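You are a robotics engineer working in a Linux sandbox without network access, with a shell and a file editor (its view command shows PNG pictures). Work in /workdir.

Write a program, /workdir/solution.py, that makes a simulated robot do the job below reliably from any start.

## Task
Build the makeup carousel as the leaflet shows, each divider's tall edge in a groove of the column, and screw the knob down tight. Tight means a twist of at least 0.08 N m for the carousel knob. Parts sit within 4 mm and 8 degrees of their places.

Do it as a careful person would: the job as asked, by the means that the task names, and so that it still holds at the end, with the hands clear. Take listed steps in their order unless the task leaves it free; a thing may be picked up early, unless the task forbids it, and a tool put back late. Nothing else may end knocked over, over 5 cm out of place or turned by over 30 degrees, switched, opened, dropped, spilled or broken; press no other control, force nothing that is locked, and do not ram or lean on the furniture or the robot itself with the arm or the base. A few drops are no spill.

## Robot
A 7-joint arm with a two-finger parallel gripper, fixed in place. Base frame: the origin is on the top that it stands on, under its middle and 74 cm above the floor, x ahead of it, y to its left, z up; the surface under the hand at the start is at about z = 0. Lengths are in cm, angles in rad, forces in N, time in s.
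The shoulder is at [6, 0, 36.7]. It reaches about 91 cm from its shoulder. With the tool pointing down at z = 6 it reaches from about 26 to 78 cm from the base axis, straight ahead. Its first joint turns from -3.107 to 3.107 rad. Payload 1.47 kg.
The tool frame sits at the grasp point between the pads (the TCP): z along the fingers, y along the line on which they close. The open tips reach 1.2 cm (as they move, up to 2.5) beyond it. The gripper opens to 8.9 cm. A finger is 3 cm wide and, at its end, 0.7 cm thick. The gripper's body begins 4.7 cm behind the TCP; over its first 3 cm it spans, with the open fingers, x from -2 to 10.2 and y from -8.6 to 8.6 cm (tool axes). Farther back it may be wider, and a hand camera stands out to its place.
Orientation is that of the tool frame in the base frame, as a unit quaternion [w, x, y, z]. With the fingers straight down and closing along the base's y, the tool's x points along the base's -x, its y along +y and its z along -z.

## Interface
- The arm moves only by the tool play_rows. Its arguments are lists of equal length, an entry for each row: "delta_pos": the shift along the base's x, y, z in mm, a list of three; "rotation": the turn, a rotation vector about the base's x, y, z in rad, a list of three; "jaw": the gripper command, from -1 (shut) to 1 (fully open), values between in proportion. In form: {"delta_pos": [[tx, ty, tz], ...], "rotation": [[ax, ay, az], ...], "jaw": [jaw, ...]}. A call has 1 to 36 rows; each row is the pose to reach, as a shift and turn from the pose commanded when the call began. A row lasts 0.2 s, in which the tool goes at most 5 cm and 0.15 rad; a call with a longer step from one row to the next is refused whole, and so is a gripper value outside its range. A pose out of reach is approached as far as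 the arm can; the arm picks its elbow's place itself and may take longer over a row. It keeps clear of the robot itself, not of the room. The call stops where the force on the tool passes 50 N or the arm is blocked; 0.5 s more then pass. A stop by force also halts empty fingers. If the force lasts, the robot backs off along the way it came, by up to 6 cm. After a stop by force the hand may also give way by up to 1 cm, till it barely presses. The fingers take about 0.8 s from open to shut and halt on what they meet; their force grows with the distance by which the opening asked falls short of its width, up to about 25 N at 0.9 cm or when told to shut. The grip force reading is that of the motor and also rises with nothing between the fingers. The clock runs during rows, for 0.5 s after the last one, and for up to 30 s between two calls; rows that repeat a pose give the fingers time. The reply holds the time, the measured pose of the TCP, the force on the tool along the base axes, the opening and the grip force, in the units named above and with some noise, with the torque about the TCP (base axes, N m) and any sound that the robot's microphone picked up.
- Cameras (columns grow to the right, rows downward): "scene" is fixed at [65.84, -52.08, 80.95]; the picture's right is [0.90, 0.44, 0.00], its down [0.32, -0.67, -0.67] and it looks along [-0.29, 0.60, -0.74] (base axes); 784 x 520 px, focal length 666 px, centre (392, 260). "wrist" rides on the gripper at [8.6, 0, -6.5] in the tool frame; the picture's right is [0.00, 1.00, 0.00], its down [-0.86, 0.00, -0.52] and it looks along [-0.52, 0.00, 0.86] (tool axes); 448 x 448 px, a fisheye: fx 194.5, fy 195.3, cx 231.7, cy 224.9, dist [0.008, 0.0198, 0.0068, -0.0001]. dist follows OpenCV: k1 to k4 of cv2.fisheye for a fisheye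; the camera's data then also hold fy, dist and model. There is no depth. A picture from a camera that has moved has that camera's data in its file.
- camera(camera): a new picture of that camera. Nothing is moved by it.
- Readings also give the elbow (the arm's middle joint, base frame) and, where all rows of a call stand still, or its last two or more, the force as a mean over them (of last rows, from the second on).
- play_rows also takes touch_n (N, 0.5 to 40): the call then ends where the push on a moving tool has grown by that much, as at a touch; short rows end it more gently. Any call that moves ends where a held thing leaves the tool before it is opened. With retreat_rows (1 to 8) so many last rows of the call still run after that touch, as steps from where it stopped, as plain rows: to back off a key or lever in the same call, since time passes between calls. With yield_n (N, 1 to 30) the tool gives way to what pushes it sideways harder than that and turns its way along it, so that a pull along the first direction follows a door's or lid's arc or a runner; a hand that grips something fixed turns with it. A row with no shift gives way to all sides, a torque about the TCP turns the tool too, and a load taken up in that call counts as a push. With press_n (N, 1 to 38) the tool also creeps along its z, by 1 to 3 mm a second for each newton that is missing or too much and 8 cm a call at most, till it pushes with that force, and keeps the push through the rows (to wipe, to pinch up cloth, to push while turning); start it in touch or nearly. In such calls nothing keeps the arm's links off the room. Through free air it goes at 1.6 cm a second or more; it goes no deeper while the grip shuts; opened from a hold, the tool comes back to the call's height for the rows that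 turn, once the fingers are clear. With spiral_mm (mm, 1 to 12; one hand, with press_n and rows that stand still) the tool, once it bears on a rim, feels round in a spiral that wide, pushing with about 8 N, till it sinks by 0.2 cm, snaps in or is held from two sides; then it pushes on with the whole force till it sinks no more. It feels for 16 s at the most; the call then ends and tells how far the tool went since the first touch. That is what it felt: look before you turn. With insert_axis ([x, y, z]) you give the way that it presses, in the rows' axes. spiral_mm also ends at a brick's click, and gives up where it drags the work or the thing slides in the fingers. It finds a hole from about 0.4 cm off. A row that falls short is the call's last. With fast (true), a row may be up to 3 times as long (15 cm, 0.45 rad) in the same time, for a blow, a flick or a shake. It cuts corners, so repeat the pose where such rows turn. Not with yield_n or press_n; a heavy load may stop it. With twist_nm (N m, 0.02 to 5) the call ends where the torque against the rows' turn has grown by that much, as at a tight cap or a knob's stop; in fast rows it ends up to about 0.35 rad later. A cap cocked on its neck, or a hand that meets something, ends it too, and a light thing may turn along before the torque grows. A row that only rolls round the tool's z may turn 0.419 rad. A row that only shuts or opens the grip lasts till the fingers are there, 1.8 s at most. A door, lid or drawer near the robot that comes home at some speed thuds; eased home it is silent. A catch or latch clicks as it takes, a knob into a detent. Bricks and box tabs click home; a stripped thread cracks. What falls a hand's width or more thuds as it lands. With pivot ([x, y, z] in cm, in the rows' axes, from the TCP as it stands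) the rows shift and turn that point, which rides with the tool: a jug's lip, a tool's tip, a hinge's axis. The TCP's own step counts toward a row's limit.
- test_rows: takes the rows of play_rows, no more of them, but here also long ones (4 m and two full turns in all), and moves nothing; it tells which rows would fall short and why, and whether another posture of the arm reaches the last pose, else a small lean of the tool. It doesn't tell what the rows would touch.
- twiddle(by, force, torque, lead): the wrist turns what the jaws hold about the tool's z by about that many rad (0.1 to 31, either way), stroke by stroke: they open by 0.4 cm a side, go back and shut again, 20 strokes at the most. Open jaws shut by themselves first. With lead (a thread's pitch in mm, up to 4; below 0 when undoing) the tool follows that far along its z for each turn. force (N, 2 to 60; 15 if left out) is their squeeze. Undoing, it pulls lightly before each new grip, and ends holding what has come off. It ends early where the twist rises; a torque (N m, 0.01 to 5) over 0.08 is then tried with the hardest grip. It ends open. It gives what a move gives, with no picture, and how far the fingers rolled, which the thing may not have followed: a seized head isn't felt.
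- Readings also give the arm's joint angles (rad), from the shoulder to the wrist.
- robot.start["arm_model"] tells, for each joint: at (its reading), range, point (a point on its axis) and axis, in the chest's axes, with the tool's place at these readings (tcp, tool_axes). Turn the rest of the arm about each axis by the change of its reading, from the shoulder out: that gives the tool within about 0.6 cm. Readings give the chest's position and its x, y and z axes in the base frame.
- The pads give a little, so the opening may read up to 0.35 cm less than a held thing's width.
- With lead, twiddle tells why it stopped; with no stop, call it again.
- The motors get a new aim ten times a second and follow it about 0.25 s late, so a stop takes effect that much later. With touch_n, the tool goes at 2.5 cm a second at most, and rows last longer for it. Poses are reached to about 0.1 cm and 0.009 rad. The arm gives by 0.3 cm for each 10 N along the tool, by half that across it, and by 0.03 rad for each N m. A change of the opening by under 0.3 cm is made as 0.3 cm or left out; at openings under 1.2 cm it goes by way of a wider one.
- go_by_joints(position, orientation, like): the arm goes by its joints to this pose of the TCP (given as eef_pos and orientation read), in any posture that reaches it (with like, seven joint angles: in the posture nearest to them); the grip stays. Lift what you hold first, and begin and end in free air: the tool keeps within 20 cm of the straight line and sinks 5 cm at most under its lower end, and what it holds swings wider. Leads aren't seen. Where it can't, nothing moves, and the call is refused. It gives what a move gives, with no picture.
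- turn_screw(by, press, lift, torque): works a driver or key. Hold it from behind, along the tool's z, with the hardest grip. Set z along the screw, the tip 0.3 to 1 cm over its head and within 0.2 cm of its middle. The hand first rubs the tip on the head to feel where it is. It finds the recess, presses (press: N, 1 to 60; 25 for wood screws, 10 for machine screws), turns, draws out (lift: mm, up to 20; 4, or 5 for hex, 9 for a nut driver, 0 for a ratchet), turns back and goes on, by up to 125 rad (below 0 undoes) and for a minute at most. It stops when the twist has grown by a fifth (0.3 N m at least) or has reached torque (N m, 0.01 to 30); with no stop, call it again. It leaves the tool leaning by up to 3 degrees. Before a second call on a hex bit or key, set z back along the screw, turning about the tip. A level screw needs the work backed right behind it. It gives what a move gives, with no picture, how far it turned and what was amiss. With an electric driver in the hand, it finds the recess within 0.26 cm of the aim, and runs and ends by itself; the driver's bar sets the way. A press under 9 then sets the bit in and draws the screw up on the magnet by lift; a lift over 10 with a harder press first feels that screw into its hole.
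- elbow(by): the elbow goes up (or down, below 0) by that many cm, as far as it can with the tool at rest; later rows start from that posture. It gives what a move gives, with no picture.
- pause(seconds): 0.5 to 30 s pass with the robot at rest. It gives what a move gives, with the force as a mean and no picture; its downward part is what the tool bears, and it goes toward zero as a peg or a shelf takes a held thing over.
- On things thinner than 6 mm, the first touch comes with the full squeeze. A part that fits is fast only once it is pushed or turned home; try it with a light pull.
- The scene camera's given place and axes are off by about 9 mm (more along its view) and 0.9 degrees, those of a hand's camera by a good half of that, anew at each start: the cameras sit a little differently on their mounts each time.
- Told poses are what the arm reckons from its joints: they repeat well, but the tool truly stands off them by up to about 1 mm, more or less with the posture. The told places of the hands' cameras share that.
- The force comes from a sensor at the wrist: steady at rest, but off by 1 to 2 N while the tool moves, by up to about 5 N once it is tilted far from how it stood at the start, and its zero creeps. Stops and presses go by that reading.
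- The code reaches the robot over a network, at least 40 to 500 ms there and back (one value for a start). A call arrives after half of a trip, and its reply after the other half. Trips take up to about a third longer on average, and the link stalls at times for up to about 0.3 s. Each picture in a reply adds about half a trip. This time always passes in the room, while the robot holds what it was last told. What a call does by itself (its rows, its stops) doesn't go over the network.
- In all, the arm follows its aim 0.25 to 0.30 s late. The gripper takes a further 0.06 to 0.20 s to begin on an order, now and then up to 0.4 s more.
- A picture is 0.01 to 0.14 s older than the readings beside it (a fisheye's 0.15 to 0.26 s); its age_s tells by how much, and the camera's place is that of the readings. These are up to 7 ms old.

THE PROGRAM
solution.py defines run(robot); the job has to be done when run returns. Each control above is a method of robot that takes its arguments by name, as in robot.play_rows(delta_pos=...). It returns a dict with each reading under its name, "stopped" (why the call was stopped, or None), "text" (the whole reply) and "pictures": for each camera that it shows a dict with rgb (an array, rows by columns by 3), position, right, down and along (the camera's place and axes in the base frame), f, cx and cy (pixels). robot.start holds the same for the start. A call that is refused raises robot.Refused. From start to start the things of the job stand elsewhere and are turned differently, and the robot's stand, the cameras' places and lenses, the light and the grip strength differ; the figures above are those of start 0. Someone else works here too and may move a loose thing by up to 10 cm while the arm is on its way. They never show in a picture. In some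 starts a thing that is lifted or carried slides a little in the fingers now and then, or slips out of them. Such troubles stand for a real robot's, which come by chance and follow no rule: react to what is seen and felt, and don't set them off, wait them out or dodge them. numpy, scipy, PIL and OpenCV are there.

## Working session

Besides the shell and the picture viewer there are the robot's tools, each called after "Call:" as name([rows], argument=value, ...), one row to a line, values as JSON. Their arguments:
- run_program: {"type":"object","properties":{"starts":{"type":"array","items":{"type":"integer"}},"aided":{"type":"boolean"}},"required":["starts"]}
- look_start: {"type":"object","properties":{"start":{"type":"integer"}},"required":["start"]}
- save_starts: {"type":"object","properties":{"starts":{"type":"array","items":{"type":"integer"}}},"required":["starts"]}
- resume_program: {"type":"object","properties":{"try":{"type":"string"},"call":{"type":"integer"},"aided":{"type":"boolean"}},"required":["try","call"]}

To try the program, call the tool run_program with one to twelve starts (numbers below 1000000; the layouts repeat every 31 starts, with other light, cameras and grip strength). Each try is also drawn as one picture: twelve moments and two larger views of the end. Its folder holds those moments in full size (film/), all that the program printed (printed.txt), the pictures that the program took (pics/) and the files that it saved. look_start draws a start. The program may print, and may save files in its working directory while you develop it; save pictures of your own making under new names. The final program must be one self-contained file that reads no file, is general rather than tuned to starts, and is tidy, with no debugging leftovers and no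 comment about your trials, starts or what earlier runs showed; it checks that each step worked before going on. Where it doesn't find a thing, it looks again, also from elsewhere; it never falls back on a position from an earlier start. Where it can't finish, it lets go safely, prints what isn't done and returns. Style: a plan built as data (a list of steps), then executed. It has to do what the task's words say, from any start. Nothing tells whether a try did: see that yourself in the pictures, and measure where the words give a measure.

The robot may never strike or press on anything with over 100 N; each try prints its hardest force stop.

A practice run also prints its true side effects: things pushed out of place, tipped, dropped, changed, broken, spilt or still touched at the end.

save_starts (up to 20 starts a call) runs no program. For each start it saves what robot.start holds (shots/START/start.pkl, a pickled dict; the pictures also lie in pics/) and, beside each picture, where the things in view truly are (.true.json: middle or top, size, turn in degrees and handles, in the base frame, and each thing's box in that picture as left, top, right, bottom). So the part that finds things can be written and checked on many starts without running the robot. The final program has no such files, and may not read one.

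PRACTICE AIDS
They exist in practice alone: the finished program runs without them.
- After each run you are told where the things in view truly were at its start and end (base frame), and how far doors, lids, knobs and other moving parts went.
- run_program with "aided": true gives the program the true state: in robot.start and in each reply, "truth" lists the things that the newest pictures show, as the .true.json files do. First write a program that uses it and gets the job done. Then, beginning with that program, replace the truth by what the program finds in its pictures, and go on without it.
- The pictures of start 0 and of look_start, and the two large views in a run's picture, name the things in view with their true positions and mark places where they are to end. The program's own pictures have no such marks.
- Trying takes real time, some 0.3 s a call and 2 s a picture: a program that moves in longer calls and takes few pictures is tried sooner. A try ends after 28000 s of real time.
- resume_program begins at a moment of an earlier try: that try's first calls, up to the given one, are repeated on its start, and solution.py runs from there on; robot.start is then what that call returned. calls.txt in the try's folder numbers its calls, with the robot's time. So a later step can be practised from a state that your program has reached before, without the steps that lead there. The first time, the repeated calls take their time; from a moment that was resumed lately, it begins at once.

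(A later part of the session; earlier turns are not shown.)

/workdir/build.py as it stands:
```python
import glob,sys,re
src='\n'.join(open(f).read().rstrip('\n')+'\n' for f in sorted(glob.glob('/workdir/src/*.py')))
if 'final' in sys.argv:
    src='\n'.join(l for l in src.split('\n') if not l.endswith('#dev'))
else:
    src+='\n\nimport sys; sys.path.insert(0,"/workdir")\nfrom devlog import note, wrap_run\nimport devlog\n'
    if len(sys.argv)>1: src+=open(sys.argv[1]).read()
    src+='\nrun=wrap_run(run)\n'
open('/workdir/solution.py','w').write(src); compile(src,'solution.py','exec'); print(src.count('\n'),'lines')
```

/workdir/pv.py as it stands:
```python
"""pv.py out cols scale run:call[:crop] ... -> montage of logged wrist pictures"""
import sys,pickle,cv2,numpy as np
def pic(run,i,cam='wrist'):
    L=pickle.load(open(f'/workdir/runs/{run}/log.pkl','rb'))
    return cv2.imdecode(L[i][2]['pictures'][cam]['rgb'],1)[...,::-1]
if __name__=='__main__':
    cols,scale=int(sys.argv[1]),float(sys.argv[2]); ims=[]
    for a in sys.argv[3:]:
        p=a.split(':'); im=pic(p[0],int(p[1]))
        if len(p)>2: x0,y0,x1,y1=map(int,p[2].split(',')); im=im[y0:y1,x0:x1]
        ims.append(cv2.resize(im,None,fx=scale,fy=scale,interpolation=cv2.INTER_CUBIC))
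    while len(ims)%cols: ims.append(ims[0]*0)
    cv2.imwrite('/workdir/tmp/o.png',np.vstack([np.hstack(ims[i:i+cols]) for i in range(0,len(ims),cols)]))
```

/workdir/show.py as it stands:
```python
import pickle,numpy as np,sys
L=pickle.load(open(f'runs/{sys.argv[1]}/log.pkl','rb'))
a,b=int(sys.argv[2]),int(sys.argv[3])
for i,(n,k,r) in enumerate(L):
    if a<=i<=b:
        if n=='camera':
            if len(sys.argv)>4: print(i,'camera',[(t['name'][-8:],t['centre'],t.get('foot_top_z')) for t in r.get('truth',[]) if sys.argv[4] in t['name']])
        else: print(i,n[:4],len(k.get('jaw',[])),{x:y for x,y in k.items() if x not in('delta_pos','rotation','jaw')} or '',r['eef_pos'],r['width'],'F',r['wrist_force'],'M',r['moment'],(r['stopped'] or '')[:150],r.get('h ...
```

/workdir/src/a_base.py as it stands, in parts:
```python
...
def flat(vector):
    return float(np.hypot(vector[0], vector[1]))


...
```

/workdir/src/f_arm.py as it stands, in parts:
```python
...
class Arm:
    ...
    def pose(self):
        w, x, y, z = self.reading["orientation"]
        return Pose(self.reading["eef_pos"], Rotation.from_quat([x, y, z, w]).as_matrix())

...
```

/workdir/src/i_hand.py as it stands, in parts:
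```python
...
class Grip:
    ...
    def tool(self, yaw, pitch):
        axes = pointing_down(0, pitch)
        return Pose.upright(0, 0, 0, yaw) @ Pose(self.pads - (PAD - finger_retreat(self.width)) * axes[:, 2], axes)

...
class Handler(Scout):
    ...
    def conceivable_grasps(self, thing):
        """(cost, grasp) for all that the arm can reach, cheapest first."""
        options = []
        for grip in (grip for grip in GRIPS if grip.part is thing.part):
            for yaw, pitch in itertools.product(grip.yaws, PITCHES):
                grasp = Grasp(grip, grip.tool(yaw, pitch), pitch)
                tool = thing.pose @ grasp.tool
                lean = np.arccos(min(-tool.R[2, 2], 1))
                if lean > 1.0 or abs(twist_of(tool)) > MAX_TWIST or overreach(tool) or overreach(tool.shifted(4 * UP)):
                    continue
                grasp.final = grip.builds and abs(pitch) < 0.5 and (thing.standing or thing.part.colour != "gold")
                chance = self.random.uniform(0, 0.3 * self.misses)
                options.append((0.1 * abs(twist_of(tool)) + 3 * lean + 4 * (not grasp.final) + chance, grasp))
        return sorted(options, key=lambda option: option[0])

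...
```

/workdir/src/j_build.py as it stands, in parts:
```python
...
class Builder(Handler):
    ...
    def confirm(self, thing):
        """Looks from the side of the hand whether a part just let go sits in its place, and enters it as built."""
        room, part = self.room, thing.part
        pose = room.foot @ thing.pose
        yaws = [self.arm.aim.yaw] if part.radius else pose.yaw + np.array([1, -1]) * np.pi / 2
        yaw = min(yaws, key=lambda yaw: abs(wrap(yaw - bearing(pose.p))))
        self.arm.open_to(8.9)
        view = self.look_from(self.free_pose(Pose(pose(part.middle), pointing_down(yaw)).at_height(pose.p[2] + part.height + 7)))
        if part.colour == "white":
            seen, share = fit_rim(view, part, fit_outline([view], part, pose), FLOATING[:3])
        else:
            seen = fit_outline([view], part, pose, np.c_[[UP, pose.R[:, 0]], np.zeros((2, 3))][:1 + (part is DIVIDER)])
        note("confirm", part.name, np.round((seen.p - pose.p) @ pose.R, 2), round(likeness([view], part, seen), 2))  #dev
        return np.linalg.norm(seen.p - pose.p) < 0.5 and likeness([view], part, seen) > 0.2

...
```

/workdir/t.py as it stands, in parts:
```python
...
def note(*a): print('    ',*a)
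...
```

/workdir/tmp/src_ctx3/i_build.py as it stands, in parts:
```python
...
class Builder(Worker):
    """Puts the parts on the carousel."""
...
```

```bash
cd /workdir && cut -c1-170 runs/021_start11/notes.txt | grep -v "   tip\|   exact"
```

```text
[18 t33 p5] rough [-0.241 -0.054  0.601 -0.009 -0.003  0.002] 0.8823529411764706
[27 t53 p8] fine [-0.301 -0.097  0.757 -0.008 -0.004  0.005] 0.888421052631579 [45.38 29.71  0.  ]
[36 t73 p11] stock [('large dish', [20.5, 23.3, 1.4]), ('column', [32.2, 44.5, 5.0]), ('divider', [63.5, 28.1, 5.4]), ('divider', [72.9, 24.8, 5.4]), ('divider', [68.2, 2
[36 t73 p11] STEP put the large dish over the rod
[36 t73 p11] grasp large dish 2.91 (0, -9.35, 1.7) 0.0 True False twist -0.03
[38 t84 p11] straighten 0.9
[42 t89 p12] examine large dish [ 0.1  -0.18 -0.  ] 0.95
[46 t100 p13] hover [0.15 0.04 0.  ] 0.91
[48 t105 p13] gripped 0.43 [-0.03  0.01 -0.04]
[49 t107 p13] draw out 4.5 0.0
[53 t116 p14] carousel foot [ 0.04 -0.01  0.  ] 0.94 0.94
[53 t116 p14] held large dish [ 0.13 -9.35  3.45] [0.12 0.   0.39]
[56 t121 p15] held large dish [ 0.14 -9.35  3.5 ] [0.01 0.   0.05]
[59 t128 p15] entry [0. 0. 0.] 12.94
[61 t136 p15] seat 1.42 [-0.8  0.4  3.1]
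[67 t145 p16] confirm large dish [-0.03  0.07 -0.19] 0.91
[67 t145 p16] STEP put the column over the rod
[67 t145 p16] grasp column 2.92 (0, 0, 8.1) 0.0 True False twist -0.07
[71 t154 p17] examine column [ 0.03 -0.12 -0.  ] 0.9
[75 t159 p18] hover [0.05 0.06 0.  ] 0.87
[77 t165 p18] gripped 3.96 [ 0.01  0.03 -0.05]
[79 t166 p19]    pictured [-0.01 -0.    0.28] 0.92 [ 0.1 -0.5 -0. ]
[79 t166 p19] bias [-0.01 -0.    0.28]
[80 t168 p19] draw out 0.0 0.0
[83 t175 p20] carousel large dish [-0.02 -0.11 -0.11] 1.0 0.97
[83 t175 p20]    pictured [ 0.02 -0.04  0.61] 0.93 [ 0.2 -0.2 -0. ]
[83 t175 p20] held column [-0.02 -0.04  9.67] [ 0.03 -0.04  0.33]
[86 t179 p21]    pictured [-0.04 -0.    0.3 ] 0.92 [-0.1 -0.4  0. ]
[86 t179 p21] held column [-0.02 -0.04  9.67] [0. 0. 0.]
[89 t186 p21] entry [0. 0. 0.] 12.98
[91 t194 p21]    load 2.2 [1.3 2.3 0.4]
[94 t197 p21]    load 2.19 [-0.5  0.1  1.8]
[95 t198 p21] seat 2.19 [-0.6  0.   1.7]
[101 t206 p22] confirm column [ 0.    0.   -0.24] 0.77
[101 t206 p22] STEP put the first divider in a groove
[101 t206 p22] grasp divider 0.51 (-3.6, 0, 7.0) 0.0 True False twist 0.78
[105 t215 p23] examine divider [-0.01 -0.12  0.  ] 0.89
[109 t221 p24] hover [-0.04  0.17  0.  ] 0.8
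[111 t227 p24] gripped 0.41 [ 0.03 -0.03  0.01]
[112 t229 p24] draw out 0.0 0.0
[115 t236 p25] carousel large dish [ 0.01 -0.   -0.15] 1.0 0.86
[115 t236 p25]    column [0.02 0.04 2.2 ] 0.1 0.85
[119 t241 p26] tip [ 0.   -0.01 -0.3 ]
[119 t241 p26] carousel large dish [-0.03  0.01 -0.17] 1.0 0.84
[119 t241 p26]    column [0.03 0.07 2.2 ] -1.6 0.92
[125 t252 p26] entry 0 10.55 False
[126 t256 p26] down 5.6
[127 t259 p26] pushed 0.92
[129 t263 p26]    load 1.91 [-0.2 -0.1  0.3]
[132 t266 p26]    load 1.91 [-0.2 -0.1  0.4]
[133 t267 p26] seat 1.91
[139 t279 p27] confirm divider [ 0.17  0.   -0.28] 0.82
[139 t279 p27] STEP put the second divider in a groove
[139 t279 p27] grasp divider 0.49 (-3.6, 0, 7.0) 0.0 True False twist 0.83
[143 t289 p28] examine divider [ 0.05 -0.08 -0.  ] 0.91
[147 t295 p29] hover [-0.04  0.08  0.  ] 0.84
[149 t301 p29] gripped 0.41 [ 0.01 -0.01  0.  ]
[150 t303 p29] draw out 0.0 0.0
[154 t316 p30] carousel large dish [-0.04 -0.08 -0.12] 0.99 0.82
[154 t316 p30]    column [0.05 0.09 2.2 ] 0.9 0.96
[158 t321 p31] tip [ 0.    0.01 -0.5 ]
[158 t321 p31] carousel large dish [-0.05 -0.1  -0.15] 1.0 0.79
[158 t321 p31]    column [0.07 0.08 2.2 ] -0.3 0.94
[168 t337 p31] entry 0 10.5 False
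[169 t340 p31] down 5.59
[170 t343 p31] pushed 0.97
[172 t347 p31]    load 1.7 [0.  0.3 0.6]
[175 t351 p31]    load 1.7 [-0.1 -0.5  0.6]
[176 t352 p31] seat 1.7
[182 t363 p32] confirm divider [ 0.25  0.   -0.43] 0.83
[182 t363 p32] STEP put the third divider in a groove
[182 t363 p32] grasp divider 2.8 (-3.6, 0, 7.0) 0.0 True False twist 0.89
[186 t373 p33] examine divider [0.07 0.05 0.  ] 0.91
[190 t379 p34] hover [-0.03  0.09  0.  ] 0.87
[192 t384 p34] gripped 0.41 [ 0.01 -0.02  0.01]
[193 t386 p34] draw out 0.0 0.0
[196 t394 p35] carousel large dish [-0.06 -0.06 -0.12] 1.0 0.69
[196 t394 p35]    column [-0.    0.04  2.2 ] -3.2 0.94
[200 t400 p36] tip [-0.    0.02 -0.2 ]
[200 t400 p36] carousel large dish [ 0.01 -0.02 -0.14] 1.0 0.67
[200 t400 p36]    column [-0.02  0.04  2.2 ] 0.2 0.91
[211 t417 p36] entry 0 10.45 False
[212 t421 p36] down 5.63
[213 t423 p36] pushed 0.89
[215 t428 p36]    load 1.99 [ 0.  -0.5  0.6]
[218 t431 p36]    load 1.99 [-0.3 -0.4  0.5]
[219 t432 p36] seat 1.99
[225 t443 p37] confirm divider [-0.04  0.   -0.11] 0.78
[225 t443 p37] STEP put the small dish over the rod
[225 t443 p37] grasp small dish 2.84 (0, -5.95, 1.7) 0.0 True False twist 0.33
[229 t450 p38] examine small dish [-0.04  0.11  0.  ] 0.96
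[233 t459 p39] hover [0.09 0.11 0.  ] 0.66
[234 t462 p39] TROUBLE the fingers met something on the way to the small dish
[236 t466 p39] STEP put the small dish over the rod
[236 t466 p39] grasp small dish 2.71 (0, -5.95, 1.7) 0.0 True False twist 0.3
[240 t471 p40] examine small dish [0. 0. 0.] -0.02
[249 t495 p43] matches [(np.float32(0.99), [53.7, 48.2, 1.2], (1.0)), (np.float32(0.97), [53.7, 48.2, 1.4], (0.99)), (np.float32(0.97), [53.7, 48.2, 1.4], (0.99))]
[258 t516 p46] matches [(np.float32(0.96), [53.6, 48.3, 1.2], (1.0)), (np.float32(0.94), [53.7, 48.3, 1.2], (-1.0)), (np.float32(0.94), [53.7, 48.3, 1.2], (-1.0))]
[258 t516 p46] TROUBLE the small dish was no longer where it had been
[260 t520 p46] STEP put the small dish over the rod
[260 t520 p46] grasp small dish 2.5 (0, -5.95, 1.7) 0.0 True False twist -0.02
[264 t529 p47] examine small dish [0.04 0.06 0.  ] 0.97
[268 t538 p48] hover [0.14 0.03 0.  ] 0.82
[270 t543 p48] gripped 0.55 [ 0.01 -0.    0.05]
[271 t545 p48] draw out 0.0 0.0
[274 t552 p49] carousel large dish [ 0.03 -0.07 -0.19] 1.0 0.63
[274 t552 p49]    column [-0.08  0.05  2.2 ] -1.7 0.98
[274 t552 p49] held small dish [ 0.03 -5.95  3.51] [ 0.04 -0.    0.36]
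[277 t556 p50] held small dish [ 0.04 -5.95  3.83] [0.01 0.   0.32]
[280 t563 p50] entry [0. 0. 0.] 12.98
[282 t566 p50] seat 11.83 [-0.5 -0.8  4.5]
[288 t575 p51] confirm small dish [ 0.07  0.04 -0.17] 0.67
[288 t575 p51] STEP set the knob on the rod
[288 t575 p51] grasp knob 2.67 (0, 0, 2.3) 0.0 True False twist -1.85
[292 t584 p52] examine knob [ 0.12  0.01 -0.  ] 0.79
[296 t593 p53] hover [ 0.08 -0.05  0.  ] 0.91
[298 t598 p53] gripped 3.0 [ 0.05 -0.04 -0.01]
[300 t599 p54]    pictured [-0.   -0.03  0.24] 0.88 [-0. -0.  0.]
[300 t599 p54] bias [-0.   -0.03  0.24]
[301 t602 p54] draw out 0.0 0.0
[304 t610 p55] carousel small dish [ 0.04 -0.06 -0.25] 0.99 0.92
[304 t610 p55]    pictured [-0.18  0.    1.19] 0.88 [ 0. -0.  0.]
[304 t610 p55] held knob [-0.22  0.03  4.59] [-0.18  0.03  0.95]
[307 t614 p56]    pictured [-0.08 -0.06  0.37] 0.9 [-0. -0. -0.]
[307 t614 p56] held knob [-0.22  0.03  4.59] [0. 0. 0.]
[314 t625 p56] entry [0. 0. 0.] 13.71
[316 t629 p56] caught [True, True]
[317 t630 p56] seat 13.71 [ 0.  -0.1  0.4]
[323 t637 p57] confirm knob [ 0.    0.   -0.43] 0.88
[323 t637 p57] STEP screw the knob down tight
[326 t640 p58] carousel small dish [-0.    0.01 -0.25] 1.0 0.84
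[330 t709 p58]    << twiddle fingers rolled: 19.024 | strokes: 7
[330 t709 p58] twiddle [45.3, 29.74, 17.3] [-0.09, -0.03, 0.0]
[331 t771 p58]    << twiddle fingers rolled: 15.708 | strokes: 6
[331 t771 p58] twiddle [45.38, 29.7, 17.0] [-0.09, -0.05, 0.0]
[332 t796 p58]    << twiddle fingers rolled: 2.321 | strokes: 3 | stopped: the twist at the wrist rose to the torque asked for
[332 t796 p58] twiddle [45.39, 29.7, 16.9] [-0.07, -0.02, -0.01]
[338 t803 p59] confirm knob [ 0.    0.   -0.26] 0.85
```

View /workdir/runs/021_start11/film.png

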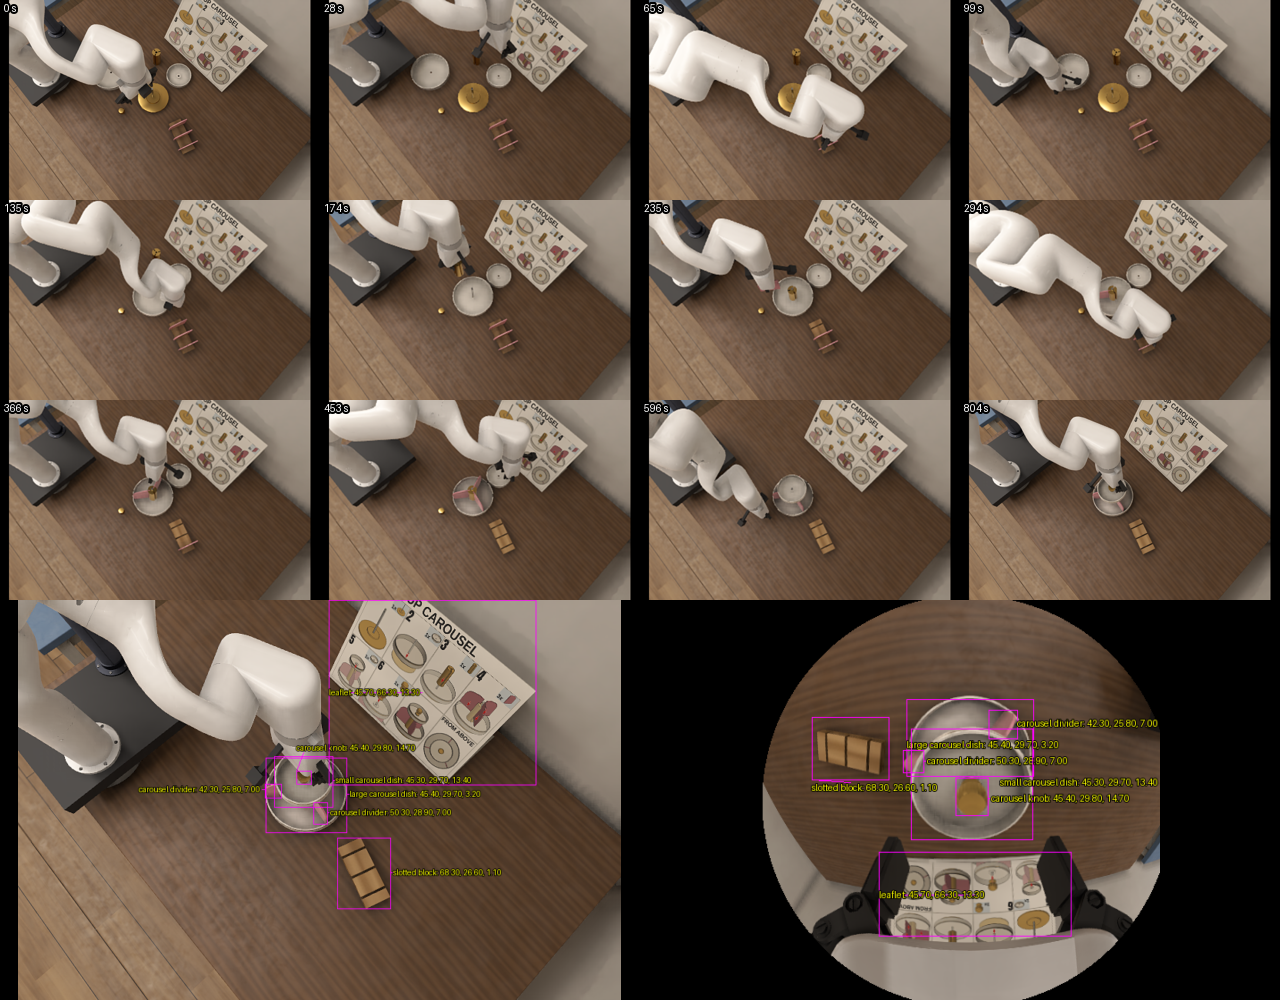

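```bash
cd /workdir && python show.py 021_start11 229 241 small | cut -c1-220; python pv.py 3 1 021_start11:229 021_start11:233 021_start11:240; for s in 2 3; do grep -E "confirm|seat|pushed|grasp|straighten|entry|caught|twiddle|tip \[|held " runs/021_start$s/notes.txt | grep -v "   tip" | cut -c1-120 | sed 's/^\[[0-9]* t[0-9]* p[0-9]*\]//' | tr '\n' ';'; echo; done
```

```text
229 camera [('sel dish', [45.8, 46.9, 1.2], [0.0, 2.4])]
230 play 7  [51.13, 44.09, 18.31] 2.4 F [-0.2, 0.1, -1.0] M [-0.03, -0.04, -0.01]  
231 play 23 {'touch_n': 5} [51.17, 44.04, 6.98] 2.4 F [0.0, 0.4, -0.3] M [-0.07, 0.0, 0.01]  
232 play 1  [51.15, 44.03, 6.99] 2.4 F [-0.1, 0.4, -0.4] M [-0.08, -0.01, 0.0]  
233 camera [('sel dish', [45.8, 46.9, 1.2], [0.0, 2.4])]
234 play 10 {'touch_n': 4} [51.24, 44.13, 4.88] 2.4 F [0.3, 0.5, -0.1] M [-0.04, 0.02, 0.0] stopped in row 8: the force on the tool changed by as much as was asked; the commanded pose now lies on the row's line, as far a
235 play 1  [51.19, 44.06, 4.89] 4.39 F [0.1, 0.2, -0.4] M [-0.05, 0.01, 0.01]  
236 play 11  [51.18, 44.04, 18.24] 4.39 F [-0.2, 0.3, -0.6] M [-0.04, -0.04, 0.0]  
237 play 1  [51.18, 44.03, 18.22] 2.4 F [-0.2, 0.3, -0.6] M [-0.05, -0.04, 0.0]  
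238 play 7  [42.16, 39.2, 18.45] 2.4 F [0.1, 0.4, -0.5] M [-0.07, 0.02, -0.01]  
239 play 1  [42.21, 39.23, 18.45] 2.4 F [0.2, 0.4, -0.4] M [-0.08, 0.04, -0.01]  
240 camera [('sel dish', [53.6, 48.5, 1.2], [0.0, 2.4])]
241 play 31  [41.91, 47.42, 36.01] 2.4 F [-0.2, 0.1, -0.5] M [-0.03, -0.04, 0.01]  
 grasp large dish 2.88 (0, -9.35, 1.7) 0.0 True False twist -0.11; straighten 4.6; held large dish [ 0.13 -9.35  3.43] [0.08 0.   0.32]; held large dish [ 0.15 -9.35  3.51] [0.02 0.   0.08]; entry [0. 0. 0.] 12.97; seat 1.42 [-0.6  0.1  5.3]; confirm large dish [ 0.02 -0.01 -0.21] 0.84; grasp column 2.85 (0, 0, 8.1) 0.0 True False twist 0.44; held column [0.03 0.   9.38] [0. 0. 0.]; held column [0.03 0.   9.38] [0. 0. 0.]; entry [0. 0. 0.] 12.98; seat 2.19 [-0.6  0.   1.3]; confirm column [ 0.   0.  -0.1] 0.72; grasp divider 0.52 (-3.6, 0, 7.0) 0.0 True False twist 0.62; tip [-0.   -0.01 -0.7 ]; entry 0 10.48 False; pushed 0.92; seat 1.88; confirm divider [ 0.16  0.   -0.21] 0.82; grasp divider 0.5 (-3.6, 0, 7.0) 0.0 True False twist 0.74; straighten 4.2; tip [-0.    0.01 -0.6 ]; entry 0 10.49 False; pushed 0.97; seat 1.63; confirm divider [ 0.13  0.   -0.22] 0.8; grasp divider 2.8 (-3.6, 0, 7.0) 0.0 True False twist 0.85; tip [ 0.    0.08 -1.4 ]; entry 0 10.47 False; pushed 0.98; seat 1.51; confirm divider [ 0.09  0.   -0.49] 0.83; grasp small dish 2.94 (0, -5.95, 1.7) 0.0 True False twist -0.08; held small dish [-0.04 -5.95  3.36] [-0.08  0.    0.31]; held small dish [-0.05 -5.95  3.37] [-0.01  0.    0.01]; entry [0. 0. 0.] 13.01; seat 11.84 [-0.9 -1.   7. ]; confirm small dish [ 0.17 -0.   -0.21] 0.66; grasp knob 2.22 (0, 0, 2.3) -0.16 True False twist -0.7; straighten 3.0; held knob [ 0.76 -0.01  3.73] [ 0.33 -0.01  0.1 ]; held knob [ 0.76 -0.01  3.73] [0. 0. 0.]; entry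 [0. 0. 0.] 14.43; caught [False, False]; entry [0.18 0.   0.  ] 14.27; caught [True, True]; seat 14.38 [0.5 0.7 0.6]; confirm knob [ 0.    0.   -0.44] 0.81;    << twiddle fingers rolled: 18.326 | strokes: 7; twiddle [42.63, 12.65, 17.24] [-0.03, -0.04, 0.01];    << twiddle fingers rolled: 15.708 | strokes: 6; twiddle [42.69, 12.67, 17.0] [-0.02, -0.03, 0.0];    << twiddle fingers rolled: 3.595 | strokes: 4 | stopped: the twist at the wrist rose to the torque ask; twiddle [42.67, 12.62, 16.89] [-0.01, -0.05, 0.0]; confirm knob [ 0.    0.   -0.42] 0.83;
 grasp large dish 2.88 (0, 9.35, 1.7) 0.0 True False twist -0.5; straighten 2.2; held large dish [0.06 9.35 3.35] [0.05 0.   0.26]; held large dish [0.08 9.35 3.36] [0.02 0.   0.01]; entry [0. 0. 0.] 13.03; seat 1.48 [-2.8  2.   7.6]; confirm large dish [ 0.02 -0.01 -0.12] 0.94; grasp column 2.88 (0, 0, 8.1) 0.0 True False twist -0.04; held column [ 0.05 -0.    9.36] [0. 0. 0.]; held column [ 0.05 -0.    9.36] [0. 0. 0.]; entry [0. 0. 0.] 12.97; seat 2.2 [0.9 0.7 1.5]; confirm column [ 0.    0.   -0.02] 0.76; grasp divider 0.42 (-3.6, 0, 7.0) 0.0 True False twist 1.58; tip [ 0.    0.04 -0.3 ]; entry 0 10.43 False; pushed 0.99; seat 1.91; confirm divider [ 0.12  0.   -0.35] 0.83; grasp divider 0.42 (-3.6, 0, 7.0) 0.0 True False twist 1.59; tip [ 0.   -0.01 -0.  ]; entry 0 10.44 False; pushed 0.88; seat 2.19; confirm divider [ 0.15 -0.   -0.22] 0.8; grasp divider 2.73 (-3.6, 0, 7.0) 0.0 True False twist 1.58; tip [-0.   -0.02 -0.7 ]; entry 0 10.49 False; pushed 1.03; seat 1.55; confirm divider [ 0.12 -0.   -0.16] 0.82; grasp small dish 2.94 (0, -5.95, 1.7) 0.0 True False twist -0.18; held small dish [-0.   -5.95  3.41] [-0.04  0.    0.35]; held small dish [ 0.01 -5.95  3.41] [ 0.01  0.   -0.  ]; entry [0. 0. 0.] 12.94; seat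 11.91 [-1.3  0.1  4.7]; confirm small dish [ 0.08 -0.11 -0.11] 0.74; grasp knob -3.34 (0, 0, 2.3) 0.16 True False twist -2.66; held knob [-0.38  0.    3.69] [0. 0. 0.]; held knob [-0.38  0.    3.69] [0. 0. 0.]; entry [0. 0. 0.] 13.85; caught [True, True]; seat 13.92 [ 2.  -0.6  0.3]; confirm knob [ 0.    0.   -0.29] 0.86;    << twiddle fingers rolled: 19.024 | strokes: 7; twiddle [50.73, -14.38, 17.42] [0.04, 0.05, 0.01];    << twiddle fingers rolled: 15.708 | strokes: 6; twiddle [50.81, -14.41, 17.37] [0.01, 0.04, 0.01];    << twiddle fingers rolled: 3.194 | strokes: 4 | stopped: the twist at the wrist rose to the torque ask; twiddle [50.74, -14.34, 17.35] [0.02, 0.04, 0.01]; confirm knob [ 0.    0.   -0.33] 0.86;
```

View /workdir/tmp/o.png

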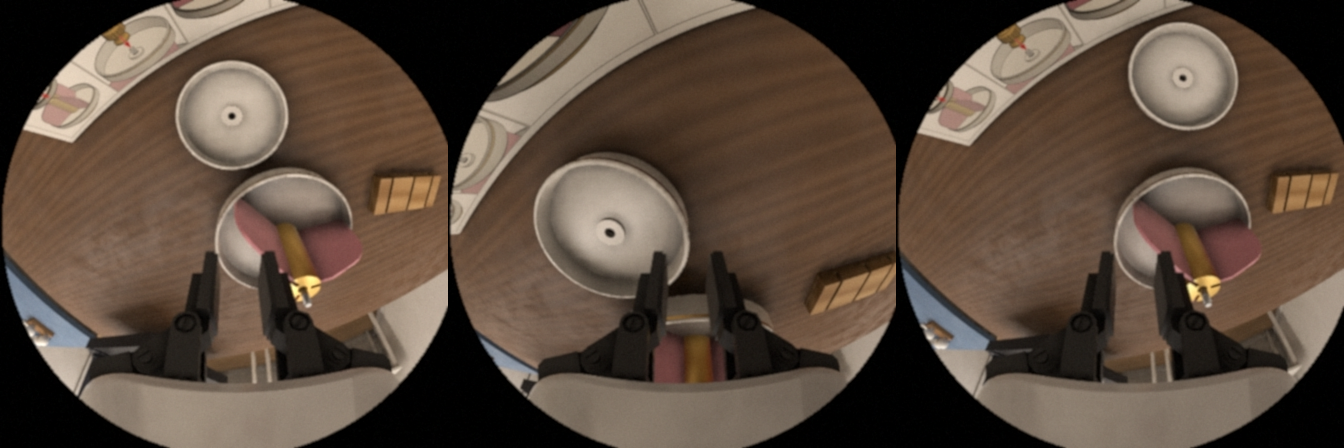

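```bash
cd /workdir && cat > ed.py <<'E'
def sub(f,a,b,c=1):
    f='/workdir/src/'+f
    import glob; f=glob.glob(f+'*')[0]
    s=open(f).read(); assert a in s,(f,a); open(f,'w').write(s.replace(a,b,c))
def cut(f,a,b,new):
    """replace from the start of a up to the start of b"""
    import glob; f=glob.glob('/workdir/src/'+f+'*')[0]
    s=open(f).read(); i=s.index(a); j=s.index(b,i) if b else len(s); open(f,'w').write(s[:i]+new+s[j:])
E
python - <<'E'
from ed import *
sub('i_','np.arccos(min(-tool.R[2, 2], 1))','np.arctan2(flat(tool.R[:, 2]), -tool.R[2, 2])')
sub('j_','return np.linalg.norm(seen.p - pose.p) < 0.5 and likeness','return flat(seen.p - pose.p) < 0.5 and -0.9 < seen.p[2] - pose.p[2] < 0.25 and likeness')
E
cat > x3.py <<'E'
def _truth(part,near):
    for n,k,r in devlog.LOG[::-1][:1]:
        T=[t for t in r.get('truth',[]) if part.name.split()[-1] in t['name'] and part.name.split()[0] in t['name']]
        if T: return min(T,key=lambda t:np.linalg.norm(t['centre']-near))
def _wrap(name):
    old=getattr(Builder,name)
    def f(self,view,*a):
        try: old(self,view,*a)
        finally:
            if self.held:
                exp=self.arm.pose(self.held.middle); t=_truth(self.held.part,exp)
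                if t: note('   TRUE-EST',self.held.part.name,np.round((t['centre']-exp)@self.arm.pose.R,2),'tilt',t['tilt'])
    setattr(Builder,name,f)
_wrap('see_held'); _wrap('see_tip')
_search=Builder.search
def search(self,part,near):
    th=None
    try:
        th=_search(self,part,near); return th
    finally:
        for n,k,r in devlog.LOG[::-1][:40]:
            T=[t for t in r.get('truth',[]) if part.name.split()[-1] in t['name'] and part.name.split()[0] in t['name']]
            if T: note('RESTING',part.name,[(t['centre'],t['tilt'],t['foot_top_z']) for t in T],'EST',th and (np.round(th.middle,2),np.round(th.pose.R[2],2))); break
Builder.search=search
E
python build.py x3.py; python show.py 021_start2 280 312 knob | cut -c1-150
```

```text
1667 lines
280 play 1  [33.43, 10.07, 20.66] 2.92 F [-0.3, 0.1, -0.1] M [-0.01, -0.04, 0.0]  
281 camera [('sel knob', [33.3, 10.0, 18.4], [16.7, 20.0])]
282 play 8  [42.46, 12.58, 20.76] 2.92 F [-0.4, 0.0, -0.3] M [0.01, -0.05, -0.01]  
283 play 1  [42.42, 12.59, 20.76] 2.92 F [-0.2, -0.1, -0.2] M [0.02, -0.04, 0.0]  
284 camera [('sel knob', [42.3, 12.6, 18.5], [16.8, 20.1])]
285 play 3  [42.42, 12.56, 18.84] 2.92 F [-0.3, 0.1, -0.3] M [-0.01, -0.04, 0.0]  
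286 play 2  [42.43, 12.7, 18.83] 2.92 F [-0.3, 0.2, -0.2] M [-0.02, -0.05, 0.0]  
287 play 2  [42.45, 12.58, 18.87] 2.92 F [-0.1, 0.1, -0.3] M [-0.02, -0.01, 0.0]  
288 play 2  [42.44, 12.58, 18.82] 2.92 F [-0.1, 0.2, 0.0] M [-0.02, -0.02, 0.0]  
289 play 2  [42.44, 12.58, 18.9] 2.92 F [-0.3, 0.1, -0.1] M [0.0, -0.04, 0.0]  
290 play 2  [42.41, 12.64, 18.86] 2.92 F [-0.1, 0.2, -0.3] M [-0.02, 0.0, 0.01]  
291 play 2  [42.43, 12.65, 18.88] 2.92 F [-0.3, 0.4, -0.2] M [-0.04, -0.05, 0.01]  
292 play 2  [42.47, 12.57, 18.86] 2.92 F [-0.1, 0.3, -0.1] M [-0.03, -0.02, 0.01]  
293 play 2  [42.48, 12.57, 18.86] 2.92 F [-0.2, -0.1, -0.3] M [0.03, -0.03, 0.0]  
294 play 17 {'touch_n': 3.5} [42.49, 12.61, 18.23] 2.92 F [-0.4, -0.1, 0.9] M [-0.01, -0.03, 0.0] stopped in row 9: the force on the tool changed by a
295 play 8 {'touch_n': 2.5} [42.55, 12.26, 18.22] 2.92 F [-0.2, 0.2, 0.2] M [-0.04, -0.06, 0.01]  
296 play 16 {'touch_n': 2.5} [42.42, 12.93, 18.24] 2.92 F [-0.3, -0.1, 0.3] M [-0.01, -0.04, -0.01]  
297 play 1  [42.48, 12.63, 18.23] 2.92 F [-0.1, 0.0, 0.3] M [-0.03, -0.03, 0.01]  
298 play 1  [42.6, 12.58, 18.71] 2.92 F [-0.3, 0.4, -0.2] M [-0.06, -0.04, 0.01]  
299 play 2  [42.57, 12.59, 18.74] 2.92 F [-0.1, 0.0, -0.2] M [0.0, -0.01, -0.01]  
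300 play 2  [42.68, 12.67, 18.86] 2.92 F [-0.3, 0.1, -0.2] M [-0.02, -0.05, 0.0]  
301 play 2  [42.64, 12.62, 18.82] 2.92 F [0.0, 0.1, -0.2] M [-0.01, -0.01, 0.01]  
302 play 17 {'touch_n': 3.5} [42.73, 12.65, 18.07] 2.92 F [0.8, 0.7, 0.6] M [0.01, -0.08, 0.0] stopped in row 9: the force on the tool changed by as m
303 play 9 {'touch_n': 2.5} [42.68, 12.53, 18.17] 2.92 F [0.2, 0.5, 0.7] M [0.02, -0.05, 0.0] stopped in row 6: the force on the tool changed by as mu
304 play 10 {'touch_n': 2.5} [42.64, 12.72, 18.14] 2.92 F [0.8, -0.4, 0.5] M [0.0, -0.03, 0.0] stopped in row 7: the force on the tool changed by as m
305 play 1  [42.64, 12.67, 18.18] 2.92 F [0.5, 0.8, 0.4] M [0.03, -0.03, 0.0]  
306 play 1  [42.64, 12.66, 18.03] 5.43 F [-0.1, 0.0, 0.2] M [0.01, -0.01, -0.01]  
307 play 7  [42.65, 12.62, 23.11] 5.43 F [-0.3, 0.2, 0.2] M [-0.02, -0.04, 0.0]  
308 play 1  [42.64, 12.62, 23.09] 8.88 F [-0.3, 0.1, 0.2] M [0.0, -0.05, -0.01]  
309 play 4  [42.6, 12.65, 24.1] 8.88 F [-0.5, -0.2, 0.1] M [0.03, -0.06, -0.01]  
310 play 1  [42.59, 12.67, 24.12] 8.88 F [-0.2, 0.0, 0.0] M [0.0, -0.03, 0.0]  
311 camera [('sel knob', [42.7, 12.7, 15.5], [13.8, 17.1])]
312 play 7  [34.55, 9.9, 22.0] 8.88 F [-0.1, -0.2, 0.1] M [0.04, -0.01, -0.01]  
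```

Call:
run_program(starts=[0,4,6,8,9,21,22,28,30], aided=true)

```text
start 0: the program ran to its end; ended at 874 s after 334 calls; force stops 0; side effects: none; picture: runs/022_start0/film.png
truly, at the start (base frame, cm): carousel foot middle [45.3, 10.9, 7.1], turned -115.0 degrees; large carousel dish middle [17.2, 23.2, 1.4], turned 115.0 degrees; grooved column middle [39.9, 26.1, 5.0], turned 6.0 degrees; carousel divider middle [43.2, -11.0, 5.4], turned -126.0 degrees; carousel divider middle [47.3, -13.9, 5.4], turned -126.0 degrees; carousel divider middle [51.4, -16.8, 5.4], turned -126.0 degrees; small carousel dish middle [64.1, -7.4, 1.2], turned 73.0 degrees; carousel knob middle [26.9, 4.0, 1.7], turned -142.0 degrees; slotted block middle [47.3, -13.9, 1.1], turned -36.0 degrees
truly, at the end (base frame, cm): large carousel dish middle [45.3, 10.8, 3.2], turned 3.0 degrees; grooved column middle [45.2, 10.8, 7.2], turned -17.0 degrees; carousel divider middle [40.4, 9.6, 7.0], turned -165.0 degrees; carousel divider middle [48.7, 7.1, 7.0], turned -47.0 degrees; carousel divider middle [46.7, 15.6, 7.0], turned 73.0 degrees; small carousel dish middle [45.2, 10.8, 13.4], turned 88.0 degrees; carousel knob middle [45.3, 10.9, 14.7], turned -90.0 degrees; leaflet middle [66.3, 27.0, 13.3], turned -46.0 degrees; slotted block middle [47.2, -13.9, 1.1], turned -35.0 degrees
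put the large dish over the rod: the large dish has moved
put the large dish over the rod: the large dish was no longer where it had been
The carousel is built and its knob is tight.

start 4: the program ran to its end; ended at 788 s after 314 calls; force stops 0; side effects: none; picture: runs/022_start4/film.png
truly, at the start (base frame, cm): carousel foot middle [51.8, -2.5, 7.1], turned 53.0 degrees; large carousel dish middle [29.1, 12.3, 1.4], turned 144.0 degrees; grooved column middle [45.9, 25.8, 5.0], turned 80.0 degrees; carousel divider middle [54.5, -22.6, 5.4], turned -132.0 degrees; carousel divider middle [58.3, -25.9, 5.4], turned -132.0 degrees; carousel divider middle [62.0, -29.2, 5.4], turned -132.0 degrees; small carousel dish middle [65.6, -13.7, 1.2], turned 140.0 degrees; carousel knob middle [36.4, -4.7, 1.7], turned -96.0 degrees; slotted block middle [58.3, -25.9, 1.1], turned -42.0 degrees; leaflet middle [69.8, 12.5, 13.3], turned -43.0 degrees
truly, at the end (base frame, cm): large carousel dish middle [51.8, -2.5, 3.2], turned 84.0 degrees; grooved column middle [51.7, -2.4, 7.2], turned -140.0 degrees; carousel divider middle [46.8, -3.5, 7.0], turned -168.0 degrees; carousel divider middle [54.9, -6.3, 7.0], turned -50.0 degrees; small carousel dish middle [51.8, -2.5, 13.4], turned 106.0 degrees; carousel knob middle [51.8, -2.5, 14.7], turned 60.0 degrees; leaflet middle [69.8, 12.5, 13.3], turned -43.0 degrees; slotted block middle [58.3, -26.0, 1.1], turned -41.0 degrees
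The carousel is built and its knob is tight.

start 6: the program ran to its end; ended at 902 s after 371 calls; force stops 0; side effects: none; picture: runs/022_start6/film.png
truly, at the start (base frame, cm): carousel foot middle [43.2, 0.7, 7.1], turned -151.0 degrees; large carousel dish middle [22.3, 8.8, 1.4], turned 135.0 degrees; grooved column middle [39.3, 25.5, 5.0], turned -127.0 degrees; carousel divider middle [47.1, -20.1, 5.4], turned -133.0 degrees; carousel divider middle [50.7, -23.5, 5.4], turned -133.0 degrees; carousel divider middle [54.3, -26.9, 5.4], turned -133.0 degrees; small carousel dish middle [31.0, -20.3, 1.2], turned 135.0 degrees; carousel knob middle [20.7, -9.0, 1.7], turned 59.0 degrees; slotted block middle [50.7, -23.5, 1.1], turned -43.0 degrees; leaflet middle [69.0, 10.6, 13.3], turned -46.0 degrees
truly, at the end (base frame, cm): large carousel dish middle [43.1, 0.7, 3.2], turned 92.0 degrees; grooved column middle [43.1, 0.6, 7.2], turned -167.0 degrees; carousel divider middle [38.3, 2.1, 7.0], turned 163.0 degrees; carousel divider middle [44.3, -4.3, 7.0], turned -77.0 degrees; carousel divider middle [46.8, 4.1, 7.0], turned 43.0 degrees; small carousel dish middle [43.1, 0.6, 13.4], turned 170.0 degrees; carousel knob middle [43.2, 0.7, 14.7], turned 76.0 degrees; leaflet middle [69.0, 10.6, 13.3], turned -46.0 degrees; slotted block middle [50.7, -23.5, 1.1], turned -43.0 degrees
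The carousel is built and its knob is tight.

start 8: the program ran to its end; ended at 1292 s after 620 calls; force stops 0; side effects: none; picture: runs/022_start8/film.png
truly, at the start (base frame, cm): carousel foot middle [47.3, 3.3, 7.1], turned 83.0 degrees; large carousel dish middle [24.4, 15.4, 1.4], turned -176.0 degrees; grooved column middle [29.4, 33.8, 5.0], turned -142.0 degrees; carousel divider middle [69.0, 15.7, 5.4], turned -86.0 degrees; carousel divider middle [74.0, 16.0, 5.4], turned -86.0 degrees; carousel divider middle [79.0, 16.3, 5.4], turned -86.0 degrees; small carousel dish middle [45.6, 30.3, 1.2], turned 30.0 degrees; carousel knob middle [66.6, 4.9, 1.7], turned 69.0 degrees; leaflet middle [47.1, 51.5, 13.3], turned 0.0 degrees
truly, at the end (base frame, cm): carousel foot middle [57.1, 1.9, 7.1], turned 82.0 degrees; large carousel dish middle [57.0, 1.9, 3.6], turned 164.0 degrees; grooved column middle [57.1, 1.9, 7.8], turned -6.0 degrees; carousel divider middle [69.0, 15.7, 5.4], turned -86.0 degrees; carousel divider middle [74.0, 16.0, 5.4], turned -86.0 degrees; carousel divider middle [79.0, 16.3, 5.4], turned -86.0 degrees; small carousel dish middle [45.6, 30.3, 1.2], turned 30.0 degrees; carousel knob middle [66.7, 4.9, 1.7], turned 69.0 degrees; slotted block middle [74.0, 16.0, 1.1], turned 4.0 degrees
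put the column over the rod: the column does not sit in its place
put the column over the rod: the column does not sit in its place
put the column over the rod: the column was no longer where it had been
put the column over the rod: it slipped out of the fingers
put the column over the rod: the column does not sit in its place
put the column over the rod: the column does not sit in its place
put the column over the rod: the column does not sit in its place
put the column over the rod: it slipped out of the fingers
put the column over the rod: the column was no longer where it had been
Stopping because the column was no longer where it had been. Not done: put the column over the rod; put the first divider in a groove; put the second divider in a groove; put the third divider in a groove; put the small dish over the rod; set the knob on the rod; screw the knob down tight.

start 9: the program ran to its end; ended at 1807 s after 1057 calls; force stops 0; side effects: none; picture: runs/022_start9/film.png
truly, at the start (base frame, cm): carousel foot middle [43.1, -14.1, 7.1], turned -44.0 degrees; large carousel dish middle [29.1, 3.5, 1.4], turned 140.0 degrees; grooved column middle [50.2, 2.3, 5.0], turned -26.0 degrees; carousel divider middle [53.0, -23.6, 5.4], turned -123.0 degrees; carousel divider middle [57.2, -26.2, 5.4], turned -123.0 degrees; carousel divider middle [61.4, -28.9, 5.4], turned -123.0 degrees; small carousel dish middle [69.3, -17.6, 1.2], turned -139.0 degrees; carousel knob middle [23.1, -12.6, 1.7], turned -15.0 degrees; slotted block middle [57.2, -26.2, 1.1], turned -33.0 degrees
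truly, at the end (base frame, cm): carousel foot middle [43.1, -14.1, 7.1], turned -44.0 degrees; large carousel dish middle [43.1, -14.2, 3.2], turned -166.0 degrees; carousel divider middle [38.1, -13.7, 7.0], turned 175.0 degrees; carousel divider middle [45.9, -10.0, 7.0], turned 56.0 degrees; carousel divider middle [45.1, -18.9, 7.0], turned -67.0 degrees; small carousel dish middle [43.0, -14.1, 13.4], turned 160.0 degrees; carousel knob middle [45.5, -16.0, 14.1], turned 69.0 degrees; leaflet middle [68.2, 9.9, 13.3], turned -45.0 degrees; slotted block middle [57.2, -26.3, 1.1], turned -32.0 degrees
set the knob on the rod: the knob does not go onto the rod
set the knob on the rod: the knob was not found
set the knob on the rod: the knob was not found
set the knob on the rod: the knob was not found
set the knob on the rod: the knob was not found
set the knob on the rod: the knob was not found
set the knob on the rod: the knob was not found
set the knob on the rod: the knob was not found
set the knob on the rod: the knob was not found
Stopping because the knob was not found. Not done: set the knob on the rod; screw the knob down tight.

start 21: the program ran to its end; ended at 611 s after 273 calls; force stops 0; side effects: none; picture: runs/022_start21/film.png
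truly, at the start (base frame, cm): carousel foot middle [52.6, -17.3, 7.1], turned 74.0 degrees; large carousel dish middle [28.3, -10.7, 1.4], turned 156.0 degrees; grooved column middle [43.0, 11.5, 5.0], turned -143.0 degrees; carousel divider middle [72.5, -7.9, 5.4], turned -111.0 degrees; carousel divider middle [77.2, -9.7, 5.4], turned -111.0 degrees; carousel divider middle [81.8, -11.5, 5.4], turned -111.0 degrees; small carousel dish middle [77.2, 6.2, 1.2], turned -62.0 degrees; carousel knob middle [57.9, 7.3, 1.7], turned -45.0 degrees; leaflet middle [49.7, 26.3, 13.3], turned 0.0 degrees
truly, at the end (base frame, cm): carousel foot middle [52.2, -10.5, 7.1], turned 76.0 degrees; large carousel dish middle [52.3, -10.5, 3.2], turned 148.0 degrees; grooved column middle [52.3, -10.4, 7.2], turned -175.0 degrees; carousel divider middle [47.8, -8.1, 7.0], turned 152.0 degrees; carousel divider middle [52.6, -15.5, 7.0], turned -88.0 degrees; carousel divider middle [36.5, 7.9, 0.2], turned -152.0 degrees; small carousel dish middle [77.2, 6.2, 1.2], turned -62.0 degrees; carousel knob middle [57.9, 7.3, 1.7], turned -45.0 degrees; leaflet middle [49.7, 26.3, 13.3], turned 0.0 degrees
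put the third divider in a groove: the divider was no longer where it had been
put the third divider in a groove: there is no way to take the divider
put the third divider in a groove: there is no way to take the divider
put the third divider in a groove: there is no way to take the divider
put the third divider in a groove: there is no way to take the divider
put the third divider in a groove: there is no way to take the divider
put the third divider in a groove: there is no way to take the divider
put the third divider in a groove: there is no way to take the divider
put the third divider in a groove: there is no way to take the divider
Stopping because there is no way to take the divider. Not done: put the third divider in a groove; put the small dish over the rod; set the knob on the rod; screw the knob down tight.

start 22: the program ran to its end; ended at 644 s after 296 calls; force stops 0; side effects: none; picture: runs/022_start22/film.png
truly, at the start (base frame, cm): carousel foot middle [56.0, -4.6, 7.1], turned -23.0 degrees; large carousel dish middle [37.0, 10.6, 1.4], turned 132.0 degrees; grooved column middle [50.7, 17.4, 5.0], turned -87.0 degrees; carousel divider middle [66.4, -21.4, 5.4], turned -171.0 degrees; carousel divider middle [67.2, -26.4, 5.4], turned -171.0 degrees; carousel divider middle [67.9, -31.3, 5.4], turned -171.0 degrees; small carousel dish middle [82.1, -18.0, 1.2], turned -59.0 degrees; carousel knob middle [48.5, -24.8, 1.7], turned -105.0 degrees; leaflet middle [69.6, 20.4, 13.3], turned -49.0 degrees
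truly, at the end (base frame, cm): large carousel dish middle [56.0, -4.4, 3.2], turned 101.0 degrees; carousel divider middle [51.3, -2.4, 7.0], turned 155.0 degrees; carousel divider middle [56.4, -9.5, 7.0], turned -85.0 degrees; small carousel dish middle [55.9, -4.5, 13.4], turned -92.0 degrees; carousel knob middle [55.9, -4.4, 14.7], turned -91.0 degrees; leaflet middle [69.6, 20.4, 13.3], turned -49.0 degrees; slotted block middle [67.1, -26.4, 1.1], turned -81.0 degrees
The carousel is built and its knob is tight.

start 28: the program ran to its end; ended at 797 s after 315 calls; force stops 0; side effects: none; picture: runs/022_start28/film.png
truly, at the start (base frame, cm): carousel foot middle [27.6, 53.2, 7.1], turned 70.0 degrees; large carousel dish middle [21.6, 75.9, 1.4], turned 90.0 degrees; grooved column middle [42.2, 61.0, 5.0], turned 12.0 degrees; carousel divider middle [22.6, 36.6, 5.4], turned -166.0 degrees; carousel divider middle [23.8, 31.8, 5.4], turned -166.0 degrees; carousel divider middle [25.0, 26.9, 5.4], turned -166.0 degrees; small carousel dish middle [40.8, 20.9, 1.2], turned -167.0 degrees; carousel knob middle [12.6, 61.7, 1.7], turned -33.0 degrees; slotted block middle [23.8, 31.8, 1.1], turned -76.0 degrees
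truly, at the end (base frame, cm): large carousel dish middle [27.6, 53.1, 3.2], turned 92.0 degrees; carousel divider middle [26.0, 57.8, 7.0], turned 108.0 degrees; carousel divider middle [32.6, 52.2, 7.0], turned -11.0 degrees; carousel divider middle [24.4, 49.2, 7.0], turned -129.0 degrees; small carousel dish middle [27.6, 53.2, 13.4], turned -123.0 degrees; carousel knob middle [27.6, 53.2, 14.7], turned -95.0 degrees; slotted block middle [23.8, 31.8, 1.1], turned -76.0 degrees; leaflet middle [61.5, 53.2, 13.3], turned -90.0 degrees
put the column over the rod: the column did not go down to its seat
The carousel is built and its knob is tight.

start 30: the program ran to its end; ended at 962 s after 446 calls; force stops 0; side effects: none; picture: runs/022_start30/film.png
truly, at the start (base frame, cm): carousel foot middle [37.7, 8.0, 7.1], turned 160.0 degrees; large carousel dish middle [15.8, 21.8, 1.4], turned 134.0 degrees; grooved column middle [33.7, 39.3, 5.0], turned 57.0 degrees; carousel divider middle [35.9, -18.1, 5.4], turned -141.0 degrees; carousel divider middle [39.1, -22.0, 5.4], turned -141.0 degrees; carousel divider middle [42.2, -25.9, 5.4], turned -141.0 degrees; small carousel dish middle [56.3, -9.6, 1.2], turned 66.0 degrees; carousel knob middle [45.8, 19.4, 1.7], turned -81.0 degrees; leaflet middle [58.6, 27.5, 13.3], turned -45.0 degrees
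truly, at the end (base frame, cm): large carousel dish middle [37.7, 7.9, 3.2], turned 58.0 degrees; carousel divider middle [32.6, 8.3, 7.0], turned 175.0 degrees; carousel divider middle [39.8, 3.4, 7.0], turned -64.0 degrees; small carousel dish middle [37.6, 8.0, 13.4], turned 82.0 degrees; carousel knob middle [37.7, 8.0, 14.7], turned 107.0 degrees; leaflet middle [58.6, 27.5, 13.3], turned -45.0 degrees; slotted block middle [39.1, -22.0, 1.1], turned -51.0 degrees
put the column over the rod: the column did not go down to its seat
put the column over the rod: the column did not go down to its seat
put the third divider in a groove: it slipped out of the fingers
set the knob on the rod: the fingers met something on the way to the knob
set the knob on the rod: the fingers met something on the way to the knob
The carousel is built and its knob is tight.
```

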